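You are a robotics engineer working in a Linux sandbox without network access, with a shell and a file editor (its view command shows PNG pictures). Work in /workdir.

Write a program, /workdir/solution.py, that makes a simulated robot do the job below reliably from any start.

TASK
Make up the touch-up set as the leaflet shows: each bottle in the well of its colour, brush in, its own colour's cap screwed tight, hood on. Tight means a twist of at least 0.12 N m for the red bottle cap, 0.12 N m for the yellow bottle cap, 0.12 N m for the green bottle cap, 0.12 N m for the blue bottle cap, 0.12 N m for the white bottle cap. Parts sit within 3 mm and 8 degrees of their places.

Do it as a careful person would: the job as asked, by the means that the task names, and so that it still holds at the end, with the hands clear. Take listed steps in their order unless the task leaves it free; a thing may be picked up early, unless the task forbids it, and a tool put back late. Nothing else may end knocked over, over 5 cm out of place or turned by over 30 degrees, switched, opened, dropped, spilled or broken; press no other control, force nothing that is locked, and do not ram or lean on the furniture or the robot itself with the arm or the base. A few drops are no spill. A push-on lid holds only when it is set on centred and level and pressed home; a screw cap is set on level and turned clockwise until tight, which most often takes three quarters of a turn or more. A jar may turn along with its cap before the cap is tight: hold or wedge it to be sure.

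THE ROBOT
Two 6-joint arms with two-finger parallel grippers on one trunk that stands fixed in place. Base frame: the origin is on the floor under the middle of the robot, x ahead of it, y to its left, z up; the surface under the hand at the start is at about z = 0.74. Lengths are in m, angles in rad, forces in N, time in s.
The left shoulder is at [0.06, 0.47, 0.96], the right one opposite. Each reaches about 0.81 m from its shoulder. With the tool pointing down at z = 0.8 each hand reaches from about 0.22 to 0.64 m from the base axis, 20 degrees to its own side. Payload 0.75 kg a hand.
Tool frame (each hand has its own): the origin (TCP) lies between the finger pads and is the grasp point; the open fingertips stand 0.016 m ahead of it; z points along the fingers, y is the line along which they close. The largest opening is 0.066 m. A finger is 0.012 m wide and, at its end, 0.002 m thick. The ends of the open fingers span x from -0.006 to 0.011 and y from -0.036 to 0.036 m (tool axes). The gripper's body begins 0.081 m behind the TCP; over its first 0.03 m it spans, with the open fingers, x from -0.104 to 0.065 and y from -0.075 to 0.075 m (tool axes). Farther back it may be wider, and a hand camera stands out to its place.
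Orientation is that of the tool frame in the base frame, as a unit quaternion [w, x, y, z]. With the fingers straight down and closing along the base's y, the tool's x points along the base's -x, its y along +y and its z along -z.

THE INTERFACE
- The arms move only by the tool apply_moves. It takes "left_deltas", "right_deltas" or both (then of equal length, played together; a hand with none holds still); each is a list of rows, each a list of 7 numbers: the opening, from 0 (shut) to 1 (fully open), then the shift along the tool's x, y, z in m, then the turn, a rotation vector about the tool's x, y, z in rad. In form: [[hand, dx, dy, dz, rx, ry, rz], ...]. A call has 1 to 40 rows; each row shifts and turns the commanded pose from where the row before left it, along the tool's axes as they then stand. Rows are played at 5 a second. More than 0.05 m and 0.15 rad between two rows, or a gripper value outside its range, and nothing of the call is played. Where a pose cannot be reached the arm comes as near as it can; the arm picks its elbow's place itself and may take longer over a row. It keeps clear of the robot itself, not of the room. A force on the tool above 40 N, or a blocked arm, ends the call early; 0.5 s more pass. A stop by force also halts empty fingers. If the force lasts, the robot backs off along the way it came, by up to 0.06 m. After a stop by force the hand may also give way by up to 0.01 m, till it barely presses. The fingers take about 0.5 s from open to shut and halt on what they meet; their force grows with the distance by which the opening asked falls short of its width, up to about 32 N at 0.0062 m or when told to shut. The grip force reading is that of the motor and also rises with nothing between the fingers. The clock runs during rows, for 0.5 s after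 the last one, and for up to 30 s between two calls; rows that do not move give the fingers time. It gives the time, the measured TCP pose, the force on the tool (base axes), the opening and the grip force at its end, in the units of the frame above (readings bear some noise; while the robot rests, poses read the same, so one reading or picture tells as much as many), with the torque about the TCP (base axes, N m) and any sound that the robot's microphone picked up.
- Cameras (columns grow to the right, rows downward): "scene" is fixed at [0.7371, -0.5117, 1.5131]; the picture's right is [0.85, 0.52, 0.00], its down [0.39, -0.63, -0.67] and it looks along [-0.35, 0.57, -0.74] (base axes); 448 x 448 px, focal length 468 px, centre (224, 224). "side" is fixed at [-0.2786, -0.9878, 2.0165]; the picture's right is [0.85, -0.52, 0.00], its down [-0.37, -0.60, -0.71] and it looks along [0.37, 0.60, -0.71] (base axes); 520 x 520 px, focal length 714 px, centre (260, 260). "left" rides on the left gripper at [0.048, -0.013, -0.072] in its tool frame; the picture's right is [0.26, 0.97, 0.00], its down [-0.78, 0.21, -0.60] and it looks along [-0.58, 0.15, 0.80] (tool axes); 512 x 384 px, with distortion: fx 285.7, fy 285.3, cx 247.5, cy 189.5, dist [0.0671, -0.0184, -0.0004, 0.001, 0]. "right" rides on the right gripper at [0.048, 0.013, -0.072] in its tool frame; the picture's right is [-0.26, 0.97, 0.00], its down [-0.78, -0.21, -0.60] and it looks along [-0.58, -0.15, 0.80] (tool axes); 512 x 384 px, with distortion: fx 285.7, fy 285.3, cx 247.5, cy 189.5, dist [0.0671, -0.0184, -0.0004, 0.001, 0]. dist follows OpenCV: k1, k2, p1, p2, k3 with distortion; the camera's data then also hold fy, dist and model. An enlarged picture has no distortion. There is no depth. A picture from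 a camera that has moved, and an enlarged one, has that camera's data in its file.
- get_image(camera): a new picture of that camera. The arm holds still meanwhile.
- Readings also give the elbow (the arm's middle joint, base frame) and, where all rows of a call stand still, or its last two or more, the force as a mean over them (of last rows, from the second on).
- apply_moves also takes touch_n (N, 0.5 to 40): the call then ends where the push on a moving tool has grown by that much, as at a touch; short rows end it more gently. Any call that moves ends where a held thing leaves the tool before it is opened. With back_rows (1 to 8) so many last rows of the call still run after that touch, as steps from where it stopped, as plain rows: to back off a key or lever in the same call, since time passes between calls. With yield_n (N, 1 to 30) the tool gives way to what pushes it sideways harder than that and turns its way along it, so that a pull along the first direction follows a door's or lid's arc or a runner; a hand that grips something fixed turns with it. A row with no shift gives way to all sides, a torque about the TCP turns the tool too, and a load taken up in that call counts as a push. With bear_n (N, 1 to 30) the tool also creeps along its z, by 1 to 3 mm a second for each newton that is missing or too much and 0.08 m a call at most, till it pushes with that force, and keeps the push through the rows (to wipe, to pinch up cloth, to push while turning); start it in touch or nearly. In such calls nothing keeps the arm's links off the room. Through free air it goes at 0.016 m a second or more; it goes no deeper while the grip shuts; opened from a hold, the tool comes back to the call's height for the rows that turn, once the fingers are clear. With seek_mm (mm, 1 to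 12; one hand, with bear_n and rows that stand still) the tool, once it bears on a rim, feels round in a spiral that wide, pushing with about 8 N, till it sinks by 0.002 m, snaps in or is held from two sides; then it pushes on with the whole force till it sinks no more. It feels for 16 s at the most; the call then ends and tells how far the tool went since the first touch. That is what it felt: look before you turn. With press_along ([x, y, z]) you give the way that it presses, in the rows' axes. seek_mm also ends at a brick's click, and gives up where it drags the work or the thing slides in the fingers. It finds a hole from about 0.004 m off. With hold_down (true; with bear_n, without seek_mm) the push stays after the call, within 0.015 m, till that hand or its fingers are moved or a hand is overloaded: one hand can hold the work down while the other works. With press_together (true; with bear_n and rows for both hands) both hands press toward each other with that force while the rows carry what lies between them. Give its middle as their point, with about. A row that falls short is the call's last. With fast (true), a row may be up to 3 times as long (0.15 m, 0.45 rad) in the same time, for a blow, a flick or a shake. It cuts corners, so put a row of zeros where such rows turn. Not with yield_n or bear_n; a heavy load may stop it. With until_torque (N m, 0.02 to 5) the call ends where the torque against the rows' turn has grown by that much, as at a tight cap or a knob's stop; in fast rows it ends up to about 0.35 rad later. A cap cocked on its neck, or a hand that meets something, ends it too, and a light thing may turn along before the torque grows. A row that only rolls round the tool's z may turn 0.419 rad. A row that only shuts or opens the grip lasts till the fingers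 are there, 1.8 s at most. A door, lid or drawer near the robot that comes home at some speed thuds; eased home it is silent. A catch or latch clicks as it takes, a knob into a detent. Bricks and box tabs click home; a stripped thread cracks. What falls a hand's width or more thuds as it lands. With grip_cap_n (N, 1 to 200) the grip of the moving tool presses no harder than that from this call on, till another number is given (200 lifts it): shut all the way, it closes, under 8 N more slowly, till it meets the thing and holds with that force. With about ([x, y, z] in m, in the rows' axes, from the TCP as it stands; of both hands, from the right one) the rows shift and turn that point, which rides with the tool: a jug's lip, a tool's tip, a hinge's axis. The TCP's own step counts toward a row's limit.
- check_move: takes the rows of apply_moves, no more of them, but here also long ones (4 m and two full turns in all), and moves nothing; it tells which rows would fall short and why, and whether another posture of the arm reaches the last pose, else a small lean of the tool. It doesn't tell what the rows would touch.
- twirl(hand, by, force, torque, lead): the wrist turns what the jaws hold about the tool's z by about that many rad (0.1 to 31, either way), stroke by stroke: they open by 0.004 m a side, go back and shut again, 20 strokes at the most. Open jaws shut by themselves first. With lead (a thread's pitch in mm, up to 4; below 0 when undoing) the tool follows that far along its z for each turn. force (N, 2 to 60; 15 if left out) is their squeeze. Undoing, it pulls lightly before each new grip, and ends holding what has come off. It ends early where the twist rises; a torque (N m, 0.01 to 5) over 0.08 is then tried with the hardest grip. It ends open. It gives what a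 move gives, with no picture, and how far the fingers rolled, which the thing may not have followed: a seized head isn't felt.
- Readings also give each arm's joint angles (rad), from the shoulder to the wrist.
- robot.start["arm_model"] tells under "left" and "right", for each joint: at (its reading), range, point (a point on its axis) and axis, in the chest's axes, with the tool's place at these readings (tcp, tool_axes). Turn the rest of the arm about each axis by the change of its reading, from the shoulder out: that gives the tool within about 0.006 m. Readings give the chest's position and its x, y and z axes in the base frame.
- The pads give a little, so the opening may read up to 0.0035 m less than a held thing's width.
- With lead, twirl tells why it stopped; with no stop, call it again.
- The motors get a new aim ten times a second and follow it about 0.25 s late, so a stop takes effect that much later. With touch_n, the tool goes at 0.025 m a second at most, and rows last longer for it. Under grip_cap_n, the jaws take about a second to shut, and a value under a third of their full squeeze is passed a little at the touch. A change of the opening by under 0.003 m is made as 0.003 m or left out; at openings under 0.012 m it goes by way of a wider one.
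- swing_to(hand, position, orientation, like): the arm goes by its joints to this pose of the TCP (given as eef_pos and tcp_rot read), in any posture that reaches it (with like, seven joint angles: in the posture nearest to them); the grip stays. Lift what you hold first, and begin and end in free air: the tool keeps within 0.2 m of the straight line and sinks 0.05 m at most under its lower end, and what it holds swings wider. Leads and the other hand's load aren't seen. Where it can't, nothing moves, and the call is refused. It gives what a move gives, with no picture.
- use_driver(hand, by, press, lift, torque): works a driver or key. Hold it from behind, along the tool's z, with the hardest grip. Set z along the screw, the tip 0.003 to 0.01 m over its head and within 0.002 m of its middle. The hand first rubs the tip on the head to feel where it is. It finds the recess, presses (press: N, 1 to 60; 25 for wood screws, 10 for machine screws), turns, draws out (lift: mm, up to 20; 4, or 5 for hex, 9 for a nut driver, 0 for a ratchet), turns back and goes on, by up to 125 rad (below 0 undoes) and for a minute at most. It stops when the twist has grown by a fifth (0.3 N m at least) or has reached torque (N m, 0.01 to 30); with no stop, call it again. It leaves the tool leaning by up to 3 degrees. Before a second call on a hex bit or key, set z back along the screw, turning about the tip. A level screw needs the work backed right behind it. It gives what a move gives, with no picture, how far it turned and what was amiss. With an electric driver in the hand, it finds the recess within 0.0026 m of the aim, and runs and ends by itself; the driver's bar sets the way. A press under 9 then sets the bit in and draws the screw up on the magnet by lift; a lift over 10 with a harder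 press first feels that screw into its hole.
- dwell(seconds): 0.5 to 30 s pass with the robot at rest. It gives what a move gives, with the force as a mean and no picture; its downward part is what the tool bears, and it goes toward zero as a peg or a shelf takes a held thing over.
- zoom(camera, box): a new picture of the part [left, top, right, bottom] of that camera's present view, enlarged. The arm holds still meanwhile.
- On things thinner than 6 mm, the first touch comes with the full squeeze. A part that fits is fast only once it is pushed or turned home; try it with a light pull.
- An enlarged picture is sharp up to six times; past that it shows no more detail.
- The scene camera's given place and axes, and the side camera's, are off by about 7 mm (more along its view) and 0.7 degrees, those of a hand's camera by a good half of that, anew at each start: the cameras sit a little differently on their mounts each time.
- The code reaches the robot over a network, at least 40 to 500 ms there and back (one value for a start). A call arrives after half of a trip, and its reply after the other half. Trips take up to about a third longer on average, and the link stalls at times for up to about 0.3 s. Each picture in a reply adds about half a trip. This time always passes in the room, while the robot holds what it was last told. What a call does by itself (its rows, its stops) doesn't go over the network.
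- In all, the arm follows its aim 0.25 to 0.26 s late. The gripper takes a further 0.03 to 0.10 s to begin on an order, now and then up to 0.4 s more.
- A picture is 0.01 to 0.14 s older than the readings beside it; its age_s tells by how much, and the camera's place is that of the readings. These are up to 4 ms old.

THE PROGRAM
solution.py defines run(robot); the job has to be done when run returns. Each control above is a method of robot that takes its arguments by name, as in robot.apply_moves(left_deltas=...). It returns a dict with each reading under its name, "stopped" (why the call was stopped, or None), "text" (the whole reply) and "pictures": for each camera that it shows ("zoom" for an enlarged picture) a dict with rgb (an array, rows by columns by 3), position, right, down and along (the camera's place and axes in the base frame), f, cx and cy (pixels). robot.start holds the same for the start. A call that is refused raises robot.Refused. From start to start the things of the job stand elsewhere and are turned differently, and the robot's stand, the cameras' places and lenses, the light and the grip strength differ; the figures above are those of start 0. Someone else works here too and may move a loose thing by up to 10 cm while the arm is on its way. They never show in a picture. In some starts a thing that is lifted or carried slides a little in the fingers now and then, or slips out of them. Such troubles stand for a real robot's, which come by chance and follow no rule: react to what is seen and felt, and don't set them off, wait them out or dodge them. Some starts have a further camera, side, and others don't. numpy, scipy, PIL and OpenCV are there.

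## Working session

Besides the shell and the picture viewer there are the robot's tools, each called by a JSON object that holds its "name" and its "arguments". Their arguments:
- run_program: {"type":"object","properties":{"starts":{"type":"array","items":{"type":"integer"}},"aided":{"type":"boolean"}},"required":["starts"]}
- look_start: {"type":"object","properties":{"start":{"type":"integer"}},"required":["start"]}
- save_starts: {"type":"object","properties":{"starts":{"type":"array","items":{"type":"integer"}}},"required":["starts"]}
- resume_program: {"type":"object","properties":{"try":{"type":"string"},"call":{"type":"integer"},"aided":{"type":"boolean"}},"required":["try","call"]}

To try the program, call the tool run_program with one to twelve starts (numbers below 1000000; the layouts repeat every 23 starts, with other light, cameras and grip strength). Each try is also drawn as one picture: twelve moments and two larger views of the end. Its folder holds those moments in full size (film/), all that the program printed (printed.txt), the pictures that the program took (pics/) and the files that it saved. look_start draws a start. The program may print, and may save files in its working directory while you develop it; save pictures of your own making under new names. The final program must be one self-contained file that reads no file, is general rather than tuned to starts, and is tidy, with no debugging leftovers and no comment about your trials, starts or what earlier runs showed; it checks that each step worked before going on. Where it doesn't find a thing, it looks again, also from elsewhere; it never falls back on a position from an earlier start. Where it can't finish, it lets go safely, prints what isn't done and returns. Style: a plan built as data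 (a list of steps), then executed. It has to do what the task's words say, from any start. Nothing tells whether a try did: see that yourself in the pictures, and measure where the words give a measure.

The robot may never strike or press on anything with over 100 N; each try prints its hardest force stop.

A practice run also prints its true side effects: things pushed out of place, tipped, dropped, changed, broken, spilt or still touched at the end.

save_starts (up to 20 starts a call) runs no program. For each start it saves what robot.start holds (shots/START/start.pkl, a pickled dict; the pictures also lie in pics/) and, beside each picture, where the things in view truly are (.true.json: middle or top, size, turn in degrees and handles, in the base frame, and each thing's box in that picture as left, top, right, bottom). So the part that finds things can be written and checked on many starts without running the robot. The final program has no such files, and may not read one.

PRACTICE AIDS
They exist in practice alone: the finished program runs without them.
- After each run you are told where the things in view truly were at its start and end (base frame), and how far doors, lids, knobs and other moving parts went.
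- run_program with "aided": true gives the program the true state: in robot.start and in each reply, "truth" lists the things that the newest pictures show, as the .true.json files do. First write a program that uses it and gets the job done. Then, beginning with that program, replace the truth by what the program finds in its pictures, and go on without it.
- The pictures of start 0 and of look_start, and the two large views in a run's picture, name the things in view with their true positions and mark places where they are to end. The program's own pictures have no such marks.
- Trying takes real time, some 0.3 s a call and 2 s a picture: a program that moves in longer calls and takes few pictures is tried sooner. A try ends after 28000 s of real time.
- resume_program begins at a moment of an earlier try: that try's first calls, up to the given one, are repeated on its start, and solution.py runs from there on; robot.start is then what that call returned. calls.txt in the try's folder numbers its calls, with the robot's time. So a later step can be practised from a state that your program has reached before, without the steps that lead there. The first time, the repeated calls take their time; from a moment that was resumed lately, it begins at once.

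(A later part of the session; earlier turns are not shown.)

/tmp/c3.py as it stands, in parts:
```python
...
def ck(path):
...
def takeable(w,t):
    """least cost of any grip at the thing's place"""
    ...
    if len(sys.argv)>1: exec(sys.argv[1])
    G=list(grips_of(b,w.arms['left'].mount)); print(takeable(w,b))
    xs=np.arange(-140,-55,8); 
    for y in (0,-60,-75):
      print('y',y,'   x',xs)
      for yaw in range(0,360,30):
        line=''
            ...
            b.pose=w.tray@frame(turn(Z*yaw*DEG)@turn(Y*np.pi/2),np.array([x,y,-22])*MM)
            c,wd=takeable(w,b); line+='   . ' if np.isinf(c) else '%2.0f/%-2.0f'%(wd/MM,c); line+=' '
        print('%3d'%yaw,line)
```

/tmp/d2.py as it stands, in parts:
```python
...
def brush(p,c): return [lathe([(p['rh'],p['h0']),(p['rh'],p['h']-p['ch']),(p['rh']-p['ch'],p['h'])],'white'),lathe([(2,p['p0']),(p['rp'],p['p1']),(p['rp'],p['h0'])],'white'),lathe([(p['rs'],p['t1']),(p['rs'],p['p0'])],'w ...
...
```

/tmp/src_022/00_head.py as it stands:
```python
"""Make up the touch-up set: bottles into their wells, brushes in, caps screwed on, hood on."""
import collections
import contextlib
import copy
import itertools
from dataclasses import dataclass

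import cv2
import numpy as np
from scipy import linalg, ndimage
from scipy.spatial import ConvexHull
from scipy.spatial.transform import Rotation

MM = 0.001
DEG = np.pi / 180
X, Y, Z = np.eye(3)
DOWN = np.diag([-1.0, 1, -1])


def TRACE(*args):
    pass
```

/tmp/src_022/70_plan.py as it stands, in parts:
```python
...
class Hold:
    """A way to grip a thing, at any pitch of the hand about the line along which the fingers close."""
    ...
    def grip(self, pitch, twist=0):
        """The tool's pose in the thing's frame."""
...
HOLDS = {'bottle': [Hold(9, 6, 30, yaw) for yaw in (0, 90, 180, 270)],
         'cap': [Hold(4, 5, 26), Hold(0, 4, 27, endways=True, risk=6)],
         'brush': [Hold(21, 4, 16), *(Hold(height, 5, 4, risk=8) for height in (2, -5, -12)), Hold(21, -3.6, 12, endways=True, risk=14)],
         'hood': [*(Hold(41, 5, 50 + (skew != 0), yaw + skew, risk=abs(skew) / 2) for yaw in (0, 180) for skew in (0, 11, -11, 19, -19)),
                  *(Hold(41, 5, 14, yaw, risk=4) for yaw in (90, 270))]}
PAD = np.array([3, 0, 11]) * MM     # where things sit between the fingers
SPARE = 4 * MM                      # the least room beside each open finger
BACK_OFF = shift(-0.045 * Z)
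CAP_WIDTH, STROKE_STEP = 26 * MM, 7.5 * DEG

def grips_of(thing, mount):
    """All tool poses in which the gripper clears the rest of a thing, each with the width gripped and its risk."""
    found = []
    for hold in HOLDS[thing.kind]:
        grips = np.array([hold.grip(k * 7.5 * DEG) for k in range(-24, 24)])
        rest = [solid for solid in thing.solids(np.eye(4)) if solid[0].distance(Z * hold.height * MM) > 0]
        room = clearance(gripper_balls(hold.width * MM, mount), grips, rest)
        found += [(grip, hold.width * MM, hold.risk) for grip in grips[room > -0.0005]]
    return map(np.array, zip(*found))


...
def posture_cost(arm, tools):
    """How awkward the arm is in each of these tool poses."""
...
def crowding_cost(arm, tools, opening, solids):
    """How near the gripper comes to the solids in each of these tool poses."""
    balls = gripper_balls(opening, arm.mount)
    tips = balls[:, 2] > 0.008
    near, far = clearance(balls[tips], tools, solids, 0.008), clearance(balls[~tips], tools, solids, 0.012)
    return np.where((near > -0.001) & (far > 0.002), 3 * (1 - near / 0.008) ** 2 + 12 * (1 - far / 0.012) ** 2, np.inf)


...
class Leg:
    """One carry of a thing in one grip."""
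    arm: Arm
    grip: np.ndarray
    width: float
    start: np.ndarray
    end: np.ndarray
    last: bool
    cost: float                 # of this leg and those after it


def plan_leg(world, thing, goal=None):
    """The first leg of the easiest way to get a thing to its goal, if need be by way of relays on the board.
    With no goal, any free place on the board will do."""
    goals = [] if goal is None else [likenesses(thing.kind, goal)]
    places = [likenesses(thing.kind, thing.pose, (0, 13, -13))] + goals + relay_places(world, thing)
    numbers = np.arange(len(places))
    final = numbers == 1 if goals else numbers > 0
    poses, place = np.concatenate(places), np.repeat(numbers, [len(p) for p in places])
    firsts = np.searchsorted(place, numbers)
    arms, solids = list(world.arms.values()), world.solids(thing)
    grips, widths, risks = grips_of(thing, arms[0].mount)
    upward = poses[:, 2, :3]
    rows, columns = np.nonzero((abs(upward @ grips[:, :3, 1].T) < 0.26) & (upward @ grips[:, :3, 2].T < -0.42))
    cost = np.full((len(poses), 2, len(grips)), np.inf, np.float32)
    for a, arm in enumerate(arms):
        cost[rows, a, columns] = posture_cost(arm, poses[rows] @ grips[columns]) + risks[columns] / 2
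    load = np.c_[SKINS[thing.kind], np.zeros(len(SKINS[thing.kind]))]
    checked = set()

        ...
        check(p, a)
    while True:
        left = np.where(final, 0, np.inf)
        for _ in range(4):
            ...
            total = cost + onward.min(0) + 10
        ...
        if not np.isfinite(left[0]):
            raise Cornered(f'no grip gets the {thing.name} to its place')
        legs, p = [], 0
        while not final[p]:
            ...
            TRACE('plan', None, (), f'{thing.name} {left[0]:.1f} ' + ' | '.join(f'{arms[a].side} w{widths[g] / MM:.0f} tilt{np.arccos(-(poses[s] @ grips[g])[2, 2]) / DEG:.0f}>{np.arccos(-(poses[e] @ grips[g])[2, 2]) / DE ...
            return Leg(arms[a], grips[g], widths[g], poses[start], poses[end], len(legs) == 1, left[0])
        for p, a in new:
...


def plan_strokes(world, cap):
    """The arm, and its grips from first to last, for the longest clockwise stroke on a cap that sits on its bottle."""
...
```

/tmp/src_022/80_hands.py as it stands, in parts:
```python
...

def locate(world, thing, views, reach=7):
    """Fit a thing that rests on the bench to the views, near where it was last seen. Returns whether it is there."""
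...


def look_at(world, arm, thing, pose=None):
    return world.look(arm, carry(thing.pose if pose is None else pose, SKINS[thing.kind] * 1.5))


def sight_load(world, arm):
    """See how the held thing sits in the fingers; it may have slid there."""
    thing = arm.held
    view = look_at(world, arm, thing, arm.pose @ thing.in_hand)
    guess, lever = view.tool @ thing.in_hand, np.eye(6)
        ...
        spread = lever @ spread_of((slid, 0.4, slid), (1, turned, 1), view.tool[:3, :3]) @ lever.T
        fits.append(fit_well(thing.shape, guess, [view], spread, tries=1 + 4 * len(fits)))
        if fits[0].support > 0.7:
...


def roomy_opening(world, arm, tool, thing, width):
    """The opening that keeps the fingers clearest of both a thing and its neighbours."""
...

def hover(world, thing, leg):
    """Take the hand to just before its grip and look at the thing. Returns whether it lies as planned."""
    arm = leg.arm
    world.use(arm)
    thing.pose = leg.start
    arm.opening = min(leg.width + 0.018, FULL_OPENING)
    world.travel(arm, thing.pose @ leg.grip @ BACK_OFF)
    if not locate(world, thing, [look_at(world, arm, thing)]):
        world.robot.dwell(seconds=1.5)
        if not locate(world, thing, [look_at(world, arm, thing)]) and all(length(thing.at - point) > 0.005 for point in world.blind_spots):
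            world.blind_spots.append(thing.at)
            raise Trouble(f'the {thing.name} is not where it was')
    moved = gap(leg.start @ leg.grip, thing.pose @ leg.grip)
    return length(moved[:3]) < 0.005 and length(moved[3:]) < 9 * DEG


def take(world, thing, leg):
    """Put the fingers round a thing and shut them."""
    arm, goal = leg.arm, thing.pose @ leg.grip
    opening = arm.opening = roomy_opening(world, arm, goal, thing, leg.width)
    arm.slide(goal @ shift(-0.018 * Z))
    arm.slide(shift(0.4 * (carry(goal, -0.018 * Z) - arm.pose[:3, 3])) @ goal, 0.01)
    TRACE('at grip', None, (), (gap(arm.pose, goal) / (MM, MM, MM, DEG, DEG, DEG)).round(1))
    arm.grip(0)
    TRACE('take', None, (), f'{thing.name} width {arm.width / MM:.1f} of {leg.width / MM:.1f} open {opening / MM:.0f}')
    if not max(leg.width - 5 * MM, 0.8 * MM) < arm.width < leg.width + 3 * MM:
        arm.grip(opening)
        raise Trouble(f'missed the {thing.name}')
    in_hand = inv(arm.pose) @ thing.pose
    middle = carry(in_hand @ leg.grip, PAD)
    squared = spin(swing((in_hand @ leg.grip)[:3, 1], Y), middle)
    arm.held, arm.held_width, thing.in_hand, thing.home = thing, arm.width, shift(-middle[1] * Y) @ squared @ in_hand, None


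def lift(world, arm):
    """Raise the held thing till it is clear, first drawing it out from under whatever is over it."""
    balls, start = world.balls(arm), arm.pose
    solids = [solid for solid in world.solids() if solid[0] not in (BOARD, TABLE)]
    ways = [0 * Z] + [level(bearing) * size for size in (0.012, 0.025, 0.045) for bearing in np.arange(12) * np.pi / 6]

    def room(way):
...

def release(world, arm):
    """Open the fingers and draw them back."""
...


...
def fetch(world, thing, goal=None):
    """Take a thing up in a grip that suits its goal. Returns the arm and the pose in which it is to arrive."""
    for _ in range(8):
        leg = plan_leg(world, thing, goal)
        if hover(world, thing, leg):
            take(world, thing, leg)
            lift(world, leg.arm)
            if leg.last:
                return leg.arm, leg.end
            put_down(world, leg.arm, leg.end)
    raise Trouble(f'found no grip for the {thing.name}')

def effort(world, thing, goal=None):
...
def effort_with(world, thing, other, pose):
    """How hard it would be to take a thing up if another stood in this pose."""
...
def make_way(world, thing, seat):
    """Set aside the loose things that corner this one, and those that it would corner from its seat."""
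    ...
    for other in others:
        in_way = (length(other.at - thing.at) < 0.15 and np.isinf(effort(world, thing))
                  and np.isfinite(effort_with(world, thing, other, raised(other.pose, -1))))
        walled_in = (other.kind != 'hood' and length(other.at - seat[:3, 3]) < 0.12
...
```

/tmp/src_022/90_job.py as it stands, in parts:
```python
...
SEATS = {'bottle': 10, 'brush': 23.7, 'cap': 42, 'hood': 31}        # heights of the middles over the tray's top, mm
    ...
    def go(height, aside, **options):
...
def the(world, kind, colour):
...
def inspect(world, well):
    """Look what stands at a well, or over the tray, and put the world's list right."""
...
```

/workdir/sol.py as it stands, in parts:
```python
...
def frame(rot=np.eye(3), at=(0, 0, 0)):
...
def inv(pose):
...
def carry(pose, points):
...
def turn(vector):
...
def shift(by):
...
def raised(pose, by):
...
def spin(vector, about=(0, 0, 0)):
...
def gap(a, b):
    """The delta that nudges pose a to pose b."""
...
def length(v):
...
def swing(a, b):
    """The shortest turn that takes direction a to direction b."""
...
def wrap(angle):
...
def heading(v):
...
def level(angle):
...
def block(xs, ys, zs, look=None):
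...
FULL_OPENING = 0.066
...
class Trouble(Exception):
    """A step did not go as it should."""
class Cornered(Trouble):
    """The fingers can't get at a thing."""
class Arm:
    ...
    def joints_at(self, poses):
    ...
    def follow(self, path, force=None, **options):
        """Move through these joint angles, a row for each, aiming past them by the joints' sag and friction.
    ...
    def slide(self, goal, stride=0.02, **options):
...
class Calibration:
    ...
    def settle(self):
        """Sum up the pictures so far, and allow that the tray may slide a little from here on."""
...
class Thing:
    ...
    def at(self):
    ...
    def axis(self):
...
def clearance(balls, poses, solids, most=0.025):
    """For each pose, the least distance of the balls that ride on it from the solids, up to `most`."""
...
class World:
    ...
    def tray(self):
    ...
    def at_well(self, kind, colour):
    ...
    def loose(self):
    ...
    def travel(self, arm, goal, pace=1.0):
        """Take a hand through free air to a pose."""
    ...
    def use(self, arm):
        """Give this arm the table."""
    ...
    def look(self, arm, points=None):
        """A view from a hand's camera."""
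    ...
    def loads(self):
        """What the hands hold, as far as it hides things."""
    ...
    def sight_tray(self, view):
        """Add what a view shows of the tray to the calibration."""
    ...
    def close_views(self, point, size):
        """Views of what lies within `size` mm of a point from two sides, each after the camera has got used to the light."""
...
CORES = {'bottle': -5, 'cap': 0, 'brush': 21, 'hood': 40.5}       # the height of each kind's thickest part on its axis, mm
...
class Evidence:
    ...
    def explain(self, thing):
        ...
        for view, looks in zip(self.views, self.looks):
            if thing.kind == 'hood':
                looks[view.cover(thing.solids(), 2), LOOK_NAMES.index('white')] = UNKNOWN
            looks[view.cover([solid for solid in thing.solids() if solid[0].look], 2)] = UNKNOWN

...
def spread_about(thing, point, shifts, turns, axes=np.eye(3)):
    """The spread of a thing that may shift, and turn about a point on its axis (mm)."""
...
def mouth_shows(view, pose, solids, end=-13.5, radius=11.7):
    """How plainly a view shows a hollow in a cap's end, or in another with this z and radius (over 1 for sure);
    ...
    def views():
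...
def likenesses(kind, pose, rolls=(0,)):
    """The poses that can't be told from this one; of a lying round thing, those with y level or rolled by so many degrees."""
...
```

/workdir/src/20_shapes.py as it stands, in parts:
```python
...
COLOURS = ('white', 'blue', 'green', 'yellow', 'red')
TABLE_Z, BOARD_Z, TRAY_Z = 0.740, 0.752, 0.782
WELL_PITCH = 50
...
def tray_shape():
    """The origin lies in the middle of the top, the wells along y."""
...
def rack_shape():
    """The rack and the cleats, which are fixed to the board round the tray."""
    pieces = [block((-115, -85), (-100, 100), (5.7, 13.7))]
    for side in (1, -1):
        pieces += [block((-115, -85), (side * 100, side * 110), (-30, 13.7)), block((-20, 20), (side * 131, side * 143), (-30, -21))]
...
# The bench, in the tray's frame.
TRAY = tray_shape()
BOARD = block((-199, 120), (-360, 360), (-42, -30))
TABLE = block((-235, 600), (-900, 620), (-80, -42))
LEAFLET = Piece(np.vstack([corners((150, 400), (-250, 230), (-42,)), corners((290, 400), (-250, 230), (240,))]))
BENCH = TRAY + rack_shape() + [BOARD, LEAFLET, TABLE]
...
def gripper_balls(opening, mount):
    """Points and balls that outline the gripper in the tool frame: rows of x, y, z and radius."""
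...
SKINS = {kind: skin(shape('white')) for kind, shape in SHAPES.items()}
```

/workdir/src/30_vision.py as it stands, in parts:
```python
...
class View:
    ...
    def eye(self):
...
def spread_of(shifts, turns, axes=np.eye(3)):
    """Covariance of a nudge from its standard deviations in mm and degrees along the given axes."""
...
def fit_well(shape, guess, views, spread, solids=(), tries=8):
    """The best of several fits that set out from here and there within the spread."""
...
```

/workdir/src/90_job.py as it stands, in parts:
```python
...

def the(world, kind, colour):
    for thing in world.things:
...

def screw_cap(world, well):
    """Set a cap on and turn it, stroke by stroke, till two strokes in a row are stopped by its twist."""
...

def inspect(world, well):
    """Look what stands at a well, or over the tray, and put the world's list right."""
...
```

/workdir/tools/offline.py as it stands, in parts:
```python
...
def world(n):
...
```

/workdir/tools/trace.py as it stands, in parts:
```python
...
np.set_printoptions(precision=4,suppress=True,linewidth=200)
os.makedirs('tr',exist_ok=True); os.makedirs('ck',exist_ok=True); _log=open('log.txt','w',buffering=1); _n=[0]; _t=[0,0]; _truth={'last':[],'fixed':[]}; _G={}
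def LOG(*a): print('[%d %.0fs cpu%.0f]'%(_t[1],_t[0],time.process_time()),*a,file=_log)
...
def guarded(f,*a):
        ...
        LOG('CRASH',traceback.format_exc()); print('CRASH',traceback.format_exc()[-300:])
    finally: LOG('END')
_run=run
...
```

```bash
cd /workdir && python3 - <<'E'
def sub(f,a,b):
    s=open(f).read(); assert s.count(a)==1,(f,a,s.count(a)); open(f,'w').write(s.replace(a,b))
def between(f,a,b,new):
    s=open(f).read(); i=s.index(a); j=s.index(b,i) if b else len(s); open(f,'w').write(s[:i]+new+s[j:])
sub('src/00_head.py','from dataclasses import dataclass','from dataclasses import dataclass, replace')
f='src/20_shapes.py'
sub(f,"""    pieces = [block((-115, -85), (-100, 100), (5.7, 13.7))]
""","""    pieces = [RACK_BAR]
""")
sub(f,"""TRAY = tray_shape()
""","""TRAY = tray_shape()
RACK_BAR = block((-115, -85), (-100, 100), (5.7, 13.7))
""")
f='src/70_plan.py'
sub(f,"""Hold(21, -3.6, 12, endways=True, risk=14)],""","""Hold(21, -3.6, 12, endways=True, risk=14),
                   Hold(0, 4, 54, endways=True, risk=30)],""")
sub(f,"def grips_of(thing, mount):","def grips_of(thing, holds, mount):")
sub(f,"    for hold in HOLDS[thing.kind]:","    for hold in holds:")
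sub(f,"""    cost: float                 # of this leg and those after it
""","""    cost: float                 # of this leg and those after it
    skew: np.ndarray            # the turn that the fingers give the thing as they shut, in its own frame
    slack: float = 0            # by how much that makes it narrower than `width`

    def tool(self, pose):
        return pose @ self.skew @ self.grip
""")
sub(f,"def plan_leg(world, thing, goal=None):","def plan_leg(world, thing, goal=None, holds=None):")
sub(f,"grips_of(thing, arms[0].mount)","grips_of(thing, holds or HOLDS[thing.kind], arms[0].mount)")
sub(f,"len(legs) == 1, left[0])","len(legs) == 1, left[0], np.eye(4))")
sub(f,"""def plan_strokes(""",'''def plan_askew(world, brush):
    """For a brush that no plain grip gets at: a leg in which the fingers come askew and turn its stem square as they shut."""
    legs = []
    for angle, height, way in itertools.product(np.array([25, 45, 60]) * DEG, (-3, -10), (1, -1)):
        turned = Thing(brush.kind, brush.colour, spin(Z * way * angle, carry(brush.pose, Z * height * MM)) @ brush.pose)
        with contextlib.suppress(Cornered):
            leg = plan_leg(world, turned, holds=[Hold(height, 5, 4 / np.cos(angle) + 8 * np.tan(angle), risk=15 * angle)])
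            legs.append(replace(leg, start=brush.pose, skew=inv(brush.pose) @ leg.start, slack=leg.width - 4 * MM))
    if not legs:
        raise Cornered('the fingers get at no part of the brush')
    return replace(min(legs, key=lambda leg: leg.cost), last=False)


def plan_strokes(''')
f='src/80_hands.py'
between(f,'def locate(','def look_at','''def locate(world, thing, views, reach=7, tries=2):
    """Fit a thing that rests on the bench to the views, within about `reach` mm of where it was. Returns whether it is there."""
    rocking = 4 if thing.kind == 'brush' and abs(thing.axis[2]) < 0.9 else 0.7
    spread = spread_about(thing.pose, CORES[thing.kind], (reach, reach, 1), (rocking, rocking, reach * 1.5))
    fit = fit_well(thing.shape, thing.pose, views, spread, world.solids(thing, opaque=True) + world.loads(), tries)
    TRACE('locate', views[-1], [(thing.shape, fit.pose)], f'{thing.name} {fit.support:.2f} {fit.count} {fit.hold:.2f} {(gap(thing.pose, fit.pose) / (MM, MM, MM, DEG, DEG, DEG)).round(1)}')
    good = fit.support > 0.55 and fit.count > 20
    if good:
        thing.pose = fit.pose
    return good


''')
sub(f,"""def look_at(world, arm, thing, pose=None):
    return world.look(arm, carry(thing.pose if pose is None else pose, SKINS[thing.kind] * 1.5))""","""def look_at(world, arm, thing, room=1.5):
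    return world.look(arm, carry(thing.pose if thing.in_hand is None else arm.pose @ thing.in_hand, SKINS[thing.kind] * room))""")
sub(f,"look_at(world, arm, thing, arm.pose @ thing.in_hand)","look_at(world, arm, thing)")
sub(f,"""        fits.append(fit_well(thing.shape, guess, [view], spread, tries""","""        if thing.kind == 'hood':
            spread = spread_of((1, 1, 2 * slid), (0.3, 0.3, 2))
        fits.append(fit_well(thing.shape, guess, [view], spread, tries""")
between(f,'def hover(','def release','''def hover(world, thing, leg):
    """Take the hand to just before its grip and look at the thing. Returns whether it lies as planned."""
    arm = leg.arm
    world.use(arm)
    thing.pose = leg.start
    arm.opening = min(leg.width + 0.018, FULL_OPENING)
    world.travel(arm, leg.tool(thing.pose) @ BACK_OFF)
    if not locate(world, thing, [look_at(world, arm, thing)], tries=4):
        world.robot.dwell(seconds=1.5)
        seen = locate(world, thing, [look_at(world, arm, thing, 2.5)], 12, 10)
        if not seen and all(length(thing.at - point) > 0.005 for point in world.blind_spots):
            world.blind_spots.append(thing.at)
            raise Trouble(f'the {thing.name} is not where it was')
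    moved = gap(leg.tool(leg.start), leg.tool(thing.pose))
    return length(moved[:3]) < 0.005 and length(moved[3:]) < 9 * DEG


def take(world, thing, leg):
    """Put the fingers round a thing and shut them."""
    arm, goal = leg.arm, leg.tool(thing.pose)
    opening = arm.opening = roomy_opening(world, arm, goal, thing, leg.width)
    arm.slide(goal @ shift(-0.018 * Z))
    arm.slide(shift(0.4 * (carry(goal, -0.018 * Z) - arm.pose[:3, 3])) @ goal, 0.01)
    TRACE('at grip', None, (), (gap(arm.pose, goal) / (MM, MM, MM, DEG, DEG, DEG)).round(1))
    arm.grip(0)
    TRACE('take', None, (), f'{thing.name} width {arm.width / MM:.1f} of {leg.width / MM:.1f} open {opening / MM:.0f}')
    if not max(leg.width - leg.slack - 5 * MM, 0.8 * MM) < arm.width < leg.width - leg.slack + 3 * MM:
        arm.grip(opening)
        raise Trouble(f'missed the {thing.name}')
    in_hand = inv(arm.pose) @ thing.pose @ leg.skew
    middle = carry(in_hand @ leg.grip, PAD)
    squared = spin(swing((in_hand @ leg.grip)[:3, 1], Y), middle)
    arm.held, arm.held_width, thing.in_hand, thing.home = thing, arm.width, shift(-middle[1] * Y) @ squared @ in_hand, None


def lift(world, arm):
    """Raise the held thing till it is clear, first drawing it out if it lies under the rack."""
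    balls, start = world.balls(arm), arm.pose
    solids = [solid for solid in world.solids() if solid[0] not in (BOARD, TABLE)]

    def room(way, solids):
        poses = [shift(way * share + 0.003 * Z) @ start for share in (0.25, 0.6, 1)] + [shift(way + Z * z) @ start for z in (0.014, 0.027, 0.04)]
        return clearance(balls, poses, solids, 0.003).min() if np.isfinite(arm.joints_at(poses)).all() else -1

    way = 0 * Z
    if arm.held.kind != 'hood' and -1 < room(way, [(RACK_BAR, world.tray)]) < 0.003:
        ways = [way] + [level(bearing) * size for size in (0.012, 0.025, 0.045, 0.06) for bearing in np.arange(12) * np.pi / 6]
        way = max(ways, key=lambda way: room(way, solids) - 0.04 * length(way))
        TRACE('draw out', None, (), f'{(way / MM).round()} {room(way, solids) / MM:.1f}')
        arm.slide(shift(way + 0.004 * Z) @ start, 0.01)
    tops = [top for top in (shift(way + Z * z) @ start for z in (0.02, 0.04, 0.07, 0.1)) if np.isfinite(arm.joints_at(top)).all()]
    if tops:
        arm.slide(next((top for top in tops[1:] if clearance(balls[balls[:, 3] == 0], top, solids)[0] > 0), tops[-1]))


''')
sub(f,"""        leg = plan_leg(world, thing, goal)
        if hover""","""        try:
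            leg = plan_leg(world, thing, goal)
        except Cornered:
            if thing.kind != 'brush':
                raise
            leg = plan_askew(world, thing)
        if hover""")
f='src/90_job.py'
between(f,'SEATS =','def the(','''SEATS = {'bottle': 10, 'brush': 23.2, 'cap': 42, 'hood': 31}        # heights of the middles over the tray's top, mm
LET_GO = {'bottle': 0, 'brush': 0.002, 'cap': 0.005, 'hood': 0}     # how far over its seat each kind is let go
MOUTHS = {'bottle': 0.0185, 'brush': 0.040, 'cap': 0.017, 'hood': 0.075}    # and the height over that at which it enters
FEELERS = np.array([(0, 0, 0), (0, 0, 0), (2, 0, 0), (-2, 0, 0), (0, 2, 0), (0, -2, 0), (3, 3, 0), (-3, -3, 0), (3, -3, 0), (-3, 3, 0)]) * MM
# The hood's way down: its height (mm), how far the low wall stands out from the tray (mm), and its tip (degrees).
HOOD_WAY = [(36, 2, 6), (25, 3.5, 11), (14, 3.5, 11), (14, -3, 11), (11, -3, 0), (-1.5, 0, 0)]
THREAD_PITCH = 2.4 * MM
PRESS = -0.5 * Z


def seat_of(world, kind, well):
    """Where a thing belongs. A bottle's label, on its -y side, faces the robot."""
    y = 0 if kind == 'hood' else (COLOURS.index(well) - 2) * WELL_PITCH
    seat = world.tray @ frame(turn(Z * -np.pi / 2 * (kind == 'bottle')), np.array([0, y, SEATS[kind]]) * MM)
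    if kind in ('brush', 'cap'):
        seat[:2, 3] = carry(world.at_well('bottle', well).pose, 0.028 * Z)[:2]
    return seat


def take_bearings(world, arm, well, end):
    """Look at the held thing and at what it goes onto. Returns the pose in which to let it go."""
    kind = arm.held.kind
    sight_load(world, arm)
    world.calibration.settle()
    world.sight_tray(world.look(arm))
    if kind in ('brush', 'cap'):
        bottle = world.at_well('bottle', well)
        locate(world, bottle, [look_at(world, arm, bottle)], 2)
    return frame(end[:3, :3], seat_of(world, kind, well)[:3, 3] + Z * LET_GO[kind])


def steer(arm, pose, **options):
    """Bring the held thing to a pose. Returns by how much it is off."""
    arm.slide(pose @ inv(arm.held.in_hand), 0.008, **options)
    miss = (arm.pose @ arm.held.in_hand)[:3, 3] - pose[:3, 3]
    TRACE('steer', None, (), f'z {(pose[2, 3] - TRAY_Z) / MM - SEATS[arm.held.kind]:.0f} miss {(miss / MM).round(1)} F {arm.force}')
    return miss


def lower(world, arm, well, end, play=0.0045):
    """Lower the held thing straight down to within `play` of its place, which is returned.
    Where it lands on a rim, it is lifted and tried again a little to one side."""
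    thing, trim = arm.held, 0 * Z
    mouth = MOUTHS[thing.kind]
    for feeler in FEELERS:
        goal = take_bearings(world, arm, well, end)
        trim -= 0.4 * (steer(arm, shift(trim + feeler + Z * (mouth + 0.005)) @ goal) + trim) * (1, 1, 0)
        for height, allowed in ((mouth - 0.008, 0.0045), (-0.0015, play)):
            short = steer(arm, shift(trim + feeler + Z * height) @ goal, force=PRESS)[2]
            if short > allowed + 0.003 * (arm.force[2] < 6):
                break
        else:
            return goal
        steer(arm, shift(trim + feeler + Z * (max(height + short, mouth) + 0.02)) @ goal)
    raise Trouble(f'the {thing.name} would not go in')


def lower_cap(world, arm, well, end):
    """Lower a cap over the brush; where it then rides on the neck's rim, circle it in. It is not lifted, as it may have caught."""
    goal, cap = lower(world, arm, well, end, 0.011), arm.held
    spiral = [shift(level(0.9 * k) * 0.004 * (1 - k / 22) - 0.001 * Z) @ goal @ inv(cap.in_hand) for k in range(23)]
    for _ in range(3):
        TRACE('cap', None, (), ((arm.pose @ cap.in_hand)[:3, 3] - goal[:3, 3]).round(4) / MM)
        if (arm.pose @ cap.in_hand)[2, 3] > goal[2, 3] + 0.0022 and (stopped := arm.follow(arm.joints_at(spiral), force=PRESS)):
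            raise Trouble(f'the {arm.side} arm stopped: {stopped}')


def lower_hood(world, arm, well, end):
    """Tip the hood, let one long wall down beside the tray, draw it against the tray, level the hood and set it down."""
    hood = arm.held

    def way(goal, side):
        seat = frame(world.tray[:3, :3], goal[:3, 3])
        return [seat @ shift(np.array([side * out, 0, height]) * MM) @ spin(Y * side * tip * DEG, np.array([side * 26, 0, -49.5]) * MM)
                @ inv(seat) @ goal for height, out, tip in HOOD_WAY]

    for feeler in FEELERS:
        goal = take_bearings(world, arm, well, end)
        steer(arm, raised(goal, 0.04))
        sight_load(world, arm)
        sides = sorted((way(shift(feeler) @ goal, side) for side in (1, -1)), key=lambda poses: posture_cost(arm, poses[2] @ inv(hood.in_hand)))
        first, second, *between, last = sides[0]
        steer(arm, first)
        trim = -0.6 * steer(arm, second)
        for pose in between:
            steer(arm, shift(trim) @ pose)
        if steer(arm, shift(trim * (1, 1, 0)) @ last, force=PRESS)[2] < 0.009:
            return
        steer(arm, raised(goal, 0.045))
    raise Trouble('the hood would not go on')


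def is_seated(world, thing, well, views):
    """Whether the views show a thing at rest in its seat, or a cap on its way there."""
    seat, bottle = seat_of(world, thing.kind, well), world.at_well('bottle', well)
    if not views or thing.kind == 'brush' and any(mouth_shows(view, bottle.pose, [], 27.8, 7.5) > 1 for view in views):
        return False
    for height in (LET_GO['cap'], 0) if thing.kind == 'cap' else (0,):
        thing.pose = raised(seat, height)
        if locate(world, thing, views, 3) and length(gap(raised(seat, height), thing.pose)[:3] * (0.6, 0.6, 1)) < 3.5 * MM:
            return True
    return False


def bring(world, thing, well, set_in=lower):
    """Fetch a thing, set it into its seat, let go and look whether it is there."""
    seat = seat_of(world, thing.kind, well)
    make_way(world, thing, seat)
    arm, end = fetch(world, thing, raised(seat, LET_GO[thing.kind]))
    world.travel(arm, raised(end, MOUTHS[thing.kind] + 0.025) @ inv(thing.in_hand))
    set_in(world, arm, well, end)
    release(world, arm)
    if not (is_seated(world, thing, well, [look_at(world, arm, thing)]) or is_seated(world, thing, well, world.close_views(end[:3, 3], 45))):
        raise Trouble(f'the {thing.name} is not in its place')
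    thing.home = well


''')
between(f,'def screw_cap(','def inspect(','''def stroke(world, arm, cap, grips, torque=5.0):
    """Turn a cap through these grips, following its thread, till the twist has grown by `torque`; then let go.
    Returns the clockwise angle, and whether the twist ended the stroke."""
    arm.grip(0)
    if abs(arm.width - CAP_WIDTH + 0.0015) > 0.002:
        raise Trouble(f'lost the grip on the {cap.name}')
    way = np.sign(wrap(heading(grips[0][:3, 1]) - heading(grips[1][:3, 1])))
    lead = np.array([shift(-Z * way * THREAD_PITCH * k * STROKE_STEP / (2 * np.pi)) for k in range(len(grips))])
    before = heading(arm.pose[:3, 1])
    stopped = arm.follow(arm.joints_at(lead @ cap.pose @ grips)[1:], force=PRESS, until_torque=torque)
    angle = wrap(before - heading(arm.pose[:3, 1]) - 2.5 * way) + 2.5 * way
    TRACE('stroke', None, (), f'{angle / DEG:.0f} of {(len(grips) - 1) * 7.5} {stopped and stopped[:40]} w {arm.width / MM:.1f} T {arm.torque} F {arm.force} h {(cap.at[2] - TRAY_Z) / MM - 42:.1f}')
    arm.grip(CAP_WIDTH + 2 * SPARE)
    cap.pose = raised(cap.pose, max(-THREAD_PITCH * angle / (2 * np.pi), seat_of(world, 'cap', cap.home)[2, 3] - cap.at[2]))
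    return angle, stopped is not None and 'torque' in stopped


def screw_cap(world, well):
    """Set a cap on and turn it, stroke by stroke, till its twist stops the hand again and again.
    A cap that binds while it still stands high is once turned back a stroke."""
    cap = the(world, 'cap', well)
    if not cap.home:
        bring(world, cap, well, lower_cap)
    arm, grips = plan_strokes(world, cap)
    world.use(arm)
    arm.opening = CAP_WIDTH + 2 * SPARE
    world.travel(arm, cap.pose @ grips[0] @ BACK_OFF)
    locate(world, cap, [look_at(world, arm, cap)], 3)
    TRACE('strokes', None, (), f'{arm.side} {len(grips)} tilt {np.arccos(-grips[0][2, 2]) / DEG:.0f}')
    arm.slide(cap.pose @ grips[0])
    turned, stalls, twisted, eased_off = 0.0, 0, False, False
    while turned < 9 * np.pi:
        proving = twisted
        angle, twisted = stroke(world, arm, cap, grips[:7] if proving else grips, 0.2 if proving else 0.14)
        turned, stalls = turned + max(angle, STROKE_STEP), stalls + (twisted and angle < 30 * DEG)
        reached = int(np.clip(angle / STROKE_STEP, 1, len(grips)))
        if not (twisted and angle < 30 * DEG and (proving or stalls >= 3)):
            arm.follow(arm.joints_at(cap.pose @ grips[:reached][::-1]))
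        elif eased_off or cap.at[2] < seat_of(world, 'cap', well)[2, 3] + 0.003:
            arm.slide(arm.pose @ BACK_OFF)
            return
        else:
            arm.follow(arm.joints_at(cap.pose @ grips[reached - 1:]))
            stroke(world, arm, cap, grips[::-1])
            stalls, twisted, eased_off = 0, False, True
    raise Trouble(f'the {cap.name} would not tighten')


def seat_hood(world, well):
    hood = the(world, 'hood', 'dark')
    if not hood.home:
        bring(world, hood, well, lower_hood)


''')
E
tools/build.sh tools/trace.py; sed -i 's/G=list(grips_of(b,w/G=list(grips_of(b,HOLDS["brush"],w/' /tmp/c3.py; python3 - <<'E'
s=open('/tmp/c3.py').read()
s=s.replace("c,wd=takeable(w,b); line+='   . ' if np.isinf(c)","""c,wd=takeable(w,b)
            if np.isinf(c) and y==-60:
                try: l=plan_askew(w,b); c,wd=l.cost,-l.width
                except Cornered: pass
            line+='   . ' if np.isinf(c)""").replace("for y in (0,-60,-75)","for y in (-60,)").replace('range(0,360,30)','range(0,360,45)')
open('/tmp/c3.py','w').write(s)
E
time python3 /tmp/c3.py
```

```text
[-114.6  -59.6  -23.9] [ 0.01 -1.    0.02]
(inf, None)
y -60    x [-140 -132 -124 -116 -108 -100  -92  -84  -76  -68  -60]
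  0  4/5   4/5   4/6   4/7   4/11 16/11 16/6  16/2  16/1  16/1  16/4  
 45  4/7   4/9   4/11  4/17 -22/45    .  -14/45    .     .  12/13 12/14 
 90 12/7  12/7  12/8  12/10 12/12    .     .     .     .  12/11 12/9  
135 16/1  16/2  16/6  16/11    .     .     .     .  -8/29  4/11  4/14 
180 16/1  16/1  16/1  16/1  16/2  16/5  16/7   4/9   4/7   4/6   4/6  
225 16/2  16/4  16/7  12/11 12/18    .     .  -14/34 -8/29 -8/25  4/13 
270 12/7  12/7  12/9  12/16    .     .     .     .     .  12/12 12/9  
315  4/6   4/8   4/10  4/15 -22/45    .  -14/45    .     .     .  -8/27 
real	1m8.162s
user	1m6.004s
sys	0m2.232s
```

```bash
cd /workdir && cat > /tmp/c4.py <<'E'
import sys; sys.path.insert(0,'/tmp')
from c3 import *
w=ck('/workdir/runs/022_start0/ck/0389.pkl'); b=[t for t in w.loose() if t.kind=='brush'][-1]; w.things=[t for t in w.things if t.home]+[b]
import inspect
names={id(p):n for n,p in enumerate(BENCH)}
for x,y,yaw in ((-114.6,-60,270),(-100,0,90),(-84,0,90)):
  b.pose=w.tray@frame(turn(Z*yaw*DEG)@turn(Y*np.pi/2),np.array([x,y,-22])*MM)
  for hold in (HOLDS['brush'][-1],HOLDS['brush'][-2]):
    print(x,y,yaw,hold)
    G,W,R=grips_of(b,[hold],w.arms['left'].mount)
    for P in likenesses('brush',b.pose):
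        for g in G:
            T=P@g
            if T[2,2]<-.3 and abs(T[0,2])>.4 and T[0,2]*(x+99)<0:
                balls=gripper_balls(W[0]+2*SPARE,w.arms['left'].mount); tips=balls[:,2]>.008
                r=[(clearance(balls[~tips],T,[s])[0],names.get(id(s[0]),'thing')) for s in w.solids(b)]
                print('  lean %.0f camx %.1f'%(np.degrees(np.arcsin(T[0,2])),T[2,0]),'post',[float(posture_cost(a,T).round(1)) for a in w.arms.values()],[float(posture_cost(a,T@BACK_OFF).round(1)) for a in w.arms.values()],'tips %.1f'%(clearance(balls[tips],T,w.solids(b))[0]/MM),[(round(float(c)/MM,1),n) for c,n in sorted(r,key=lambda r:r[0])[:2]])
print([(n,p.box[0]/MM,p.box[-1]/MM) for n,p in enumerate(BENCH) if p.planes is not None and n>16])
E
python3 /tmp/c4.py | cut -c1-200 | head -90
```

```text
-114.6 -60 270 Hold(height=0, depth=4, width=54, yaw=0, endways=True, risk=30)
  lean 30 camx 0.5 post [0.9, 0.9] [0.9, 0.9] tips 2.1 [(0.1, 22), (2.8, 17)]
  lean 37 camx 0.6 post [1.3, 1.2] [1.3, 1.2] tips 1.8 [(0.1, 22), (6.4, 17)]
  lean 45 camx 0.7 post [1.7, 1.6] [1.7, 1.6] tips 1.7 [(2.0, 22), (4.9, 'thing')]
  lean 52 camx 0.8 post [2.5, 2.1] [2.1, 2.1] tips 1.7 [(2.8, 22), (3.6, 'thing')]
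  lean 60 camx 0.9 post [3.7, 2.6] [2.6, 2.6] tips 1.8 [(-7.6, 'thing'), (2.8, 22)]
  lean 67 camx 0.9 post [5.1, 3.2] [4.1, 3.2] tips 1.9 [(-32.6, 'thing'), (2.5, 31)]
  lean 30 camx 0.5 post [0.9, 0.9] [0.9, 0.9] tips 2.1 [(0.1, 22), (2.8, 17)]
  lean 37 camx 0.6 post [1.3, 1.2] [1.3, 1.2] tips 1.8 [(0.1, 22), (6.4, 17)]
  lean 45 camx 0.7 post [1.7, 1.6] [1.7, 1.6] tips 1.7 [(2.0, 22), (4.9, 'thing')]
  lean 52 camx 0.8 post [2.5, 2.1] [2.1, 2.1] tips 1.7 [(2.8, 22), (3.6, 'thing')]
  lean 60 camx 0.9 post [3.7, 2.6] [2.6, 2.6] tips 1.8 [(-7.6, 'thing'), (2.8, 22)]
  lean 67 camx 0.9 post [5.1, 3.2] [4.1, 3.2] tips 1.9 [(-32.6, 'thing'), (2.5, 31)]
-114.6 -60 270 Hold(height=21, depth=-3.6, width=12, yaw=0, endways=True, risk=14)
  lean 30 camx 0.5 post [1.5, 0.9] [0.9, 0.9] tips 5.0 [(1.9, 22), (4.1, 17)]
  lean 37 camx 0.6 post [1.8, 1.2] [1.3, 1.2] tips 5.0 [(2.8, 22), (4.3, 'thing')]
  lean 45 camx 0.7 post [2.4, 1.6] [1.7, 1.6] tips 5.0 [(-0.6, 'thing'), (4.1, 22)]
  lean 52 camx 0.8 post [3.3, 2.1] [2.1, 2.1] tips 5.1 [(-2.6, 'thing'), (5.9, 22)]
  lean 60 camx 0.9 post [4.5, 2.6] [3.3, 2.6] tips 5.1 [(-11.7, 'thing'), (7.5, 31)]
  lean 67 camx 0.9 post [5.9, 3.2] [4.9, 3.2] tips 4.8 [(-29.7, 'thing'), (5.4, 31)]
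  lean 30 camx 0.5 post [1.5, 0.9] [0.9, 0.9] tips 5.0 [(1.9, 22), (4.1, 17)]
  lean 37 camx 0.6 post [1.8, 1.2] [1.3, 1.2] tips 5.0 [(2.8, 22), (4.3, 'thing')]
  lean 45 camx 0.7 post [2.4, 1.6] [1.7, 1.6] tips 5.0 [(-0.6, 'thing'), (4.1, 22)]
  lean 52 camx 0.8 post [3.3, 2.1] [2.1, 2.1] tips 5.1 [(-2.6, 'thing'), (5.9, 22)]
  lean 60 camx 0.9 post [4.5, 2.6] [3.3, 2.6] tips 5.1 [(-11.7, 'thing'), (7.5, 31)]
  lean 67 camx 0.9 post [5.9, 3.2] [4.9, 3.2] tips 4.8 [(-29.7, 'thing'), (5.4, 31)]
-100 0 90 Hold(height=0, depth=4, width=54, yaw=0, endways=True, risk=30)
  lean 67 camx -0.9 post [3.4, 4.8] [3.5, 3.8] tips 1.8 [(-27.1, 'thing'), (-9.1, 31)]
  lean 60 camx -0.9 post [2.8, 3.4] [2.8, 2.8] tips 1.6 [(-2.4, 'thing'), (0.1, 31)]
  lean 52 camx -0.8 post [2.3, 2.3] [2.3, 2.3] tips 1.5 [(-1.3, 17), (5.9, 31)]
  lean 45 camx -0.7 post [1.8, 1.7] [1.8, 1.7] tips 1.6 [(-2.6, 17), (7.1, 31)]
  lean 37 camx -0.6 post [1.3, 1.3] [1.3, 1.3] tips 1.7 [(-3.4, 17), (8.3, 31)]
  lean 30 camx -0.5 post [0.9, 0.9] [0.9, 0.9] tips 2.0 [(-3.6, 17), (9.5, 31)]
  lean 67 camx -0.9 post [3.4, 4.8] [3.5, 3.8] tips 1.8 [(-27.1, 'thing'), (-9.1, 31)]
  lean 60 camx -0.9 post [2.8, 3.4] [2.8, 2.8] tips 1.6 [(-2.4, 'thing'), (0.1, 31)]
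  lean 52 camx -0.8 post [2.3, 2.3] [2.3, 2.3] tips 1.5 [(-1.3, 17), (5.9, 31)]
  lean 45 camx -0.7 post [1.8, 1.7] [1.8, 1.7] tips 1.6 [(-2.6, 17), (7.1, 31)]
  lean 37 camx -0.6 post [1.3, 1.3] [1.3, 1.3] tips 1.7 [(-3.4, 17), (8.3, 31)]
  lean 30 camx -0.5 post [0.9, 0.9] [0.9, 0.9] tips 2.0 [(-3.6, 17), (9.5, 31)]
-100 0 90 Hold(height=21, depth=-3.6, width=12, yaw=0, endways=True, risk=14)
  lean 67 camx -0.9 post [3.5, 5.5] [3.5, 4.5] tips 4.7 [(-24.2, 'thing'), (-2.0, 31)]
  lean 60 camx -0.9 post [2.9, 4.1] [2.9, 2.9] tips 5.4 [(1.4, 'thing'), (3.1, 17)]
  lean 52 camx -0.8 post [2.3, 2.9] [2.3, 2.2] tips 6.1 [(1.2, 17), (10.5, 31)]
  lean 45 camx -0.7 post [1.8, 2.0] [1.8, 1.7] tips 6.9 [(-0.3, 17), (12.5, 31)]
  lean 37 camx -0.6 post [1.3, 1.4] [1.3, 1.3] tips 7.8 [(-1.3, 17), (14.3, 31)]
  lean 30 camx -0.5 post [0.9, 1.1] [0.9, 0.9] tips 8.6 [(-2.4, 17), (16.1, 31)]
  lean 67 camx -0.9 post [3.5, 5.5] [3.5, 4.5] tips 4.7 [(-24.2, 'thing'), (-2.0, 31)]
  lean 60 camx -0.9 post [2.9, 4.1] [2.9, 2.9] tips 5.4 [(1.4, 'thing'), (3.1, 17)]
  lean 52 camx -0.8 post [2.3, 2.9] [2.3, 2.2] tips 6.1 [(1.2, 17), (10.5, 31)]
  lean 45 camx -0.7 post [1.8, 2.0] [1.8, 1.7] tips 6.9 [(-0.3, 17), (12.5, 31)]
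  lean 37 camx -0.6 post [1.3, 1.4] [1.3, 1.3] tips 7.8 [(-1.3, 17), (14.3, 31)]
  lean 30 camx -0.5 post [0.9, 1.1] [0.9, 0.9] tips 8.6 [(-2.4, 17), (16.1, 31)]
-84 0 90 Hold(height=0, depth=4, width=54, yaw=0, endways=True, risk=30)
  lean -30 camx 0.5 post [inf, inf] [inf, inf] tips 2.1 [(4.2, 17), (4.3, 'thing')]
  lean -37 camx 0.6 post [inf, inf] [inf, inf] tips 1.8 [(-5.9, 'thing'), (-5.1, 'thing')]
  lean -45 camx 0.7 post [inf, inf] [inf, inf] tips 1.7 [(-14.9, 'thing'), (-11.9, 'thing')]
  lean -52 camx 0.8 post [inf, inf] [inf, inf] tips 1.7 [(-18.4, 'thing'), (-15.8, 'thing')]
  lean -60 camx 0.9 post [inf, inf] [inf, inf] tips 1.8 [(-18.5, 'thing'), (-18.3, 'thing')]
  lean -67 camx 0.9 post [inf, inf] [inf, inf] tips 1.9 [(-25.3, 33), (-17.6, 'thing')]
  lean -30 camx 0.5 post [inf, inf] [inf, inf] tips 2.1 [(4.2, 17), (4.3, 'thing')]
  lean -37 camx 0.6 post [inf, inf] [inf, inf] tips 1.8 [(-5.9, 'thing'), (-5.1, 'thing')]
  lean -45 camx 0.7 post [inf, inf] [inf, inf] tips 1.7 [(-14.9, 'thing'), (-11.9, 'thing')]
  lean -52 camx 0.8 post [inf, inf] [inf, inf] tips 1.7 [(-18.4, 'thing'), (-15.8, 'thing')]
  lean -60 camx 0.9 post [inf, inf] [inf, inf] tips 1.8 [(-18.5, 'thing'), (-18.3, 'thing')]
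  lean -67 camx 0.9 post [inf, inf] [inf, inf] tips 1.9 [(-25.3, 33), (-17.6, 'thing')]
-84 0 90 Hold(height=21, depth=-3.6, width=12, yaw=0, endways=True, risk=14)
  lean -30 camx 0.5 post [inf, inf] [inf, inf] tips 8.7 [(5.5, 17), (6.4, 'thing')]
  lean -37 camx 0.6 post [inf, inf] [inf, inf] tips 7.9 [(-7.4, 'thing'), (-7.3, 'thing')]
  lean -45 camx 0.7 post [inf, inf] [inf, inf] tips 7.1 [(-16.5, 'thing'), (-15.1, 'thing')]
  lean -52 camx 0.8 post [inf, inf] [inf, inf] tips 6.3 [(-14.3, 'thing'), (-13.8, 'thing')]
  lean -60 camx 0.9 post [inf, inf] [inf, inf] tips 5.6 [(-13.1, 'thing'), (-12.6, 33)]
  lean -67 camx 0.9 post [inf, inf] [inf, inf] tips 4.9 [(-28.2, 33), (-15.6, 31)]
  lean -30 camx 0.5 post [inf, inf] [inf, inf] tips 8.7 [(5.5, 17), (6.4, 'thing')]
  lean -37 camx 0.6 post [inf, inf] [inf, inf] tips 7.9 [(-7.4, 'thing'), (-7.3, 'thing')]
  lean -45 camx 0.7 post [inf, inf] [inf, inf] tips 7.1 [(-16.5, 'thing'), (-15.1, 'thing')]
  lean -52 camx 0.8 post [inf, inf] [inf, inf] tips 6.3 [(-14.3, 'thing'), (-13.8, 'thing')]
  lean -60 camx 0.9 post [inf, inf] [inf, inf] tips 5.6 [(-13.1, 'thing'), (-12.6, 33)]
  lean -67 camx 0.9 post [inf, inf] [inf, inf] tips 4.9 [(-28.2, 33), (-15.6, 31)]
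[(17, array([-115. , -100. ,    5.7]), array([-85. , 100. ,  13.7])), (18, array([-115.,  100.,  -30.]), array([-85. , 110. ,  13.7])), (19, array([-20., 131., -30.]), array([ 20., 143., -21.])), (20,
```

```bash
cd /workdir && python3 - <<'E'
def sub(f,a,b):
    s=open(f).read(); assert s.count(a)==1,(f,a,s.count(a)); open(f,'w').write(s.replace(a,b))
f='src/70_plan.py'
sub(f,"    return np.where((near > -0.001) & (far > 0.002), 3 * (1 - near / 0.008) ** 2 + 12 * (1 - far / 0.012) ** 2, np.inf)",
"""    cost = 3 * (1 - near / 0.008) ** 2 + 12 * (1 - far / 0.012) ** 2 + (far < 0.002) * (GRAZING - 8000 * far + 16)
    return np.where((near > -0.001) & (far > -0.0015), cost, np.inf)""")
sub(f,"BACK_OFF = ","GRAZING = 60                        # the least cost of a grip in which a finger may graze something\nBACK_OFF = ")
f='src/80_hands.py'
sub(f,"""        in_way = (length(other.at - thing.at) < 0.15 and np.isinf(effort(world, thing))
                  and np.isfinite(effort_with(world, thing, other, raised(other.pose, -1))))""","""        in_way = (length(other.at - thing.at) < 0.15 and (cost := effort(world, thing)) > GRAZING
                  and effort_with(world, thing, other, raised(other.pose, -1)) < cost - 20)""")
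s=open('/tmp/c3.py').read()
s=s.replace("if np.isinf(c) and y==-60:","if c>60:").replace("l=plan_askew(w,b); c,wd=l.cost,-l.width","l=plan_askew(w,b); c,wd=min((l.cost,-l.width),(c,wd or 0))").replace("%-2.0f'","%-3.0f'").replace("'   . '","'   .  '").replace("np.arange(-140,-55,8)","np.arange(-124,-65,8)").replace('range(0,360,45)','range(0,360,30)')
open('/tmp/c3.py','w').write(s)
E
tools/build.sh tools/trace.py; time python3 /tmp/c3.py
```

```text
[-114.6  -59.6  -23.9] [ 0.01 -1.    0.02]
(np.float64(83.5696970322117), np.float64(0.012))
y -60    x [-124 -116 -108 -100  -92  -84  -76  -68]
  0  4/6    4/7    4/11  16/11  16/6   16/2   16/1   16/1   
 30  4/9    4/12   4/15  54/19  54/21  16/86  16/8   16/7   
 60 12/18  -8/40  -22/45  -22/115 12/105 12/96  12/83  12/12  
 90 12/8   12/10  12/12  12/82  16/99  12/112 54/89  12/11  
120 12/9   12/10  12/14  12/90  12/113 -22/115 -22/37  -14/34  
150 16/2   16/4   16/8   54/18  54/22  -8/30   4/14   4/13  
180 16/1   16/1   16/2   16/5   16/7    4/9    4/7    4/6   
210 16/3   16/7   16/8   54/19  54/22  -8/29  -8/26   4/11  
240 12/8   12/12  12/79  12/87     .   -22/116 -14/107 -14/34  
270 12/9   12/16  12/96  16/103 16/99     .   12/91  12/12  
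300  4/14  -8/41  -22/45  -22/114 -22/117 12/102 12/94  12/15  
330  4/9    4/11   4/15  54/22  54/24  16/86  16/9   16/9   
real	2m37.272s
user	2m34.752s
sys	0m2.684s
```

```bash
cd /workdir && python3 - <<'E'
def sub(f,a,b):
    s=open(f).read(); assert s.count(a)==1,(f,a,s.count(a)); open(f,'w').write(s.replace(a,b))
f='src/70_plan.py'
sub(f,'''def plan_askew(world, brush):
    """For a brush that no plain grip gets at: a leg in which the fingers come askew and turn its stem square as they shut."""
    legs = []
''','''def legs_askew(world, brush):
    """Legs to a relay in which the fingers come askew at a brush's stem, and turn it square as they shut."""
''')
sub(f,'''            legs.append(replace(leg, start=brush.pose, skew=inv(brush.pose) @ leg.start, slack=leg.width - 4 * MM))
    if not legs:
        raise Cornered('the fingers get at no part of the brush')
    return replace(min(legs, key=lambda leg: leg.cost), last=False)
''','''            yield replace(leg, start=brush.pose, last=False, skew=inv(brush.pose) @ leg.start, slack=leg.width - 4 * MM)


def best_leg(world, thing, goal):
    legs = []
    with contextlib.suppress(Cornered):
        legs.append(plan_leg(world, thing, goal))
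    if thing.kind == 'brush' and all(leg.cost > GRAZING for leg in legs):
        legs += legs_askew(world, thing)
    if not legs:
        raise Cornered(f'no grip gets the {thing.name} to its place')
    return min(legs, key=lambda leg: leg.cost)
''')
sub(f,"raise Cornered(f'no grip gets the {thing.name} to its place')\n        legs, p","raise Cornered\n        legs, p")
sub('src/80_hands.py',"""        try:
            leg = plan_leg(world, thing, goal)
        except Cornered:
            if thing.kind != 'brush':
                raise
            leg = plan_askew(world, thing)
""","""        leg = best_leg(world, thing, goal)
""")
s=open('tools/trace.py').read()
s=s.replace("_truth={'last':[],'fixed':[]}","_truth={'last':[],'fixed':[]}; import resource").replace("finally: LOG('END')","finally: LOG('END rss',resource.getrusage(0).ru_maxrss>>10)")
open('tools/trace.py','w').write(s)
E
tools/build.sh tools/trace.py; cat tools/evalfind.py; /usr/bin/time -v python3 tools/evalfind.py 100 101 2>&1 | grep -E "Maximum res|^1|Elapsed"; python3 /tmp/p2.py 100 105 2>&1 | tail -3
```

```text
import sys; sys.path.insert(0,'/workdir/tools')
from recs import *
out=[]
sol.TRACE=lambda tag,v=None,i=(),t='': out.append(t)
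def compare(w,true):
    line=[]
    for t in true:
        c=[o for o in w.things if o.kind==t.kind and o.colour==t.colour]
        o=min(c,key=lambda o:length(o.at-t.at),default=None)
        d=length(o.at-t.at)*1e3 if o else 999; a=np.arccos(np.clip(o.axis@t.axis,-1,1))/DEG if o else 0
        if t.kind in('cap','brush'): a=min(a,180-a)
        if t.kind=='bottle' and t.axis[2]<.5: a=0
        elif o and t.kind in('bottle','hood'): a=max(a,abs((heading(o.pose[:3,0])-heading(t.pose[:3,0]))/DEG%90-45)*-1+45)
        if d>3.5 or a>6: line.append(f'{t.name} d{d:.0f} a{a:.0f}')
    return line
if __name__=='__main__':
  for s in map(int,sys.argv[1:]):
    w,true,hand,fixed,zooms=setup(s); w.things=[]; out.clear(); t0=time.time()
    find_things(w,hand+fixed)
    print(s,f'{time.time()-t0:.0f}s',len(true),compare(w,true),end=''); print('  ',' | '.join(' '.join(o.split()[:3]+[f'n{len(o.split())-4}']).replace('0.','.') for o in out if len(o.split())>7 or float(o.split()[2])<.7))
100 L8 11s 1 1 1 1(22) 1 | 2(40) 1(18) 2 1(22) 1(27) | 1/16 1/16 1/24 1/18 2/28 | 1 |
105 L13 13s 1 1 1 1 1 | 1(22) 1(20) 1(18) 1(24) 2(39) | 1/17 1/16 1/28 1/21 1(20)/28 | 1 |
```

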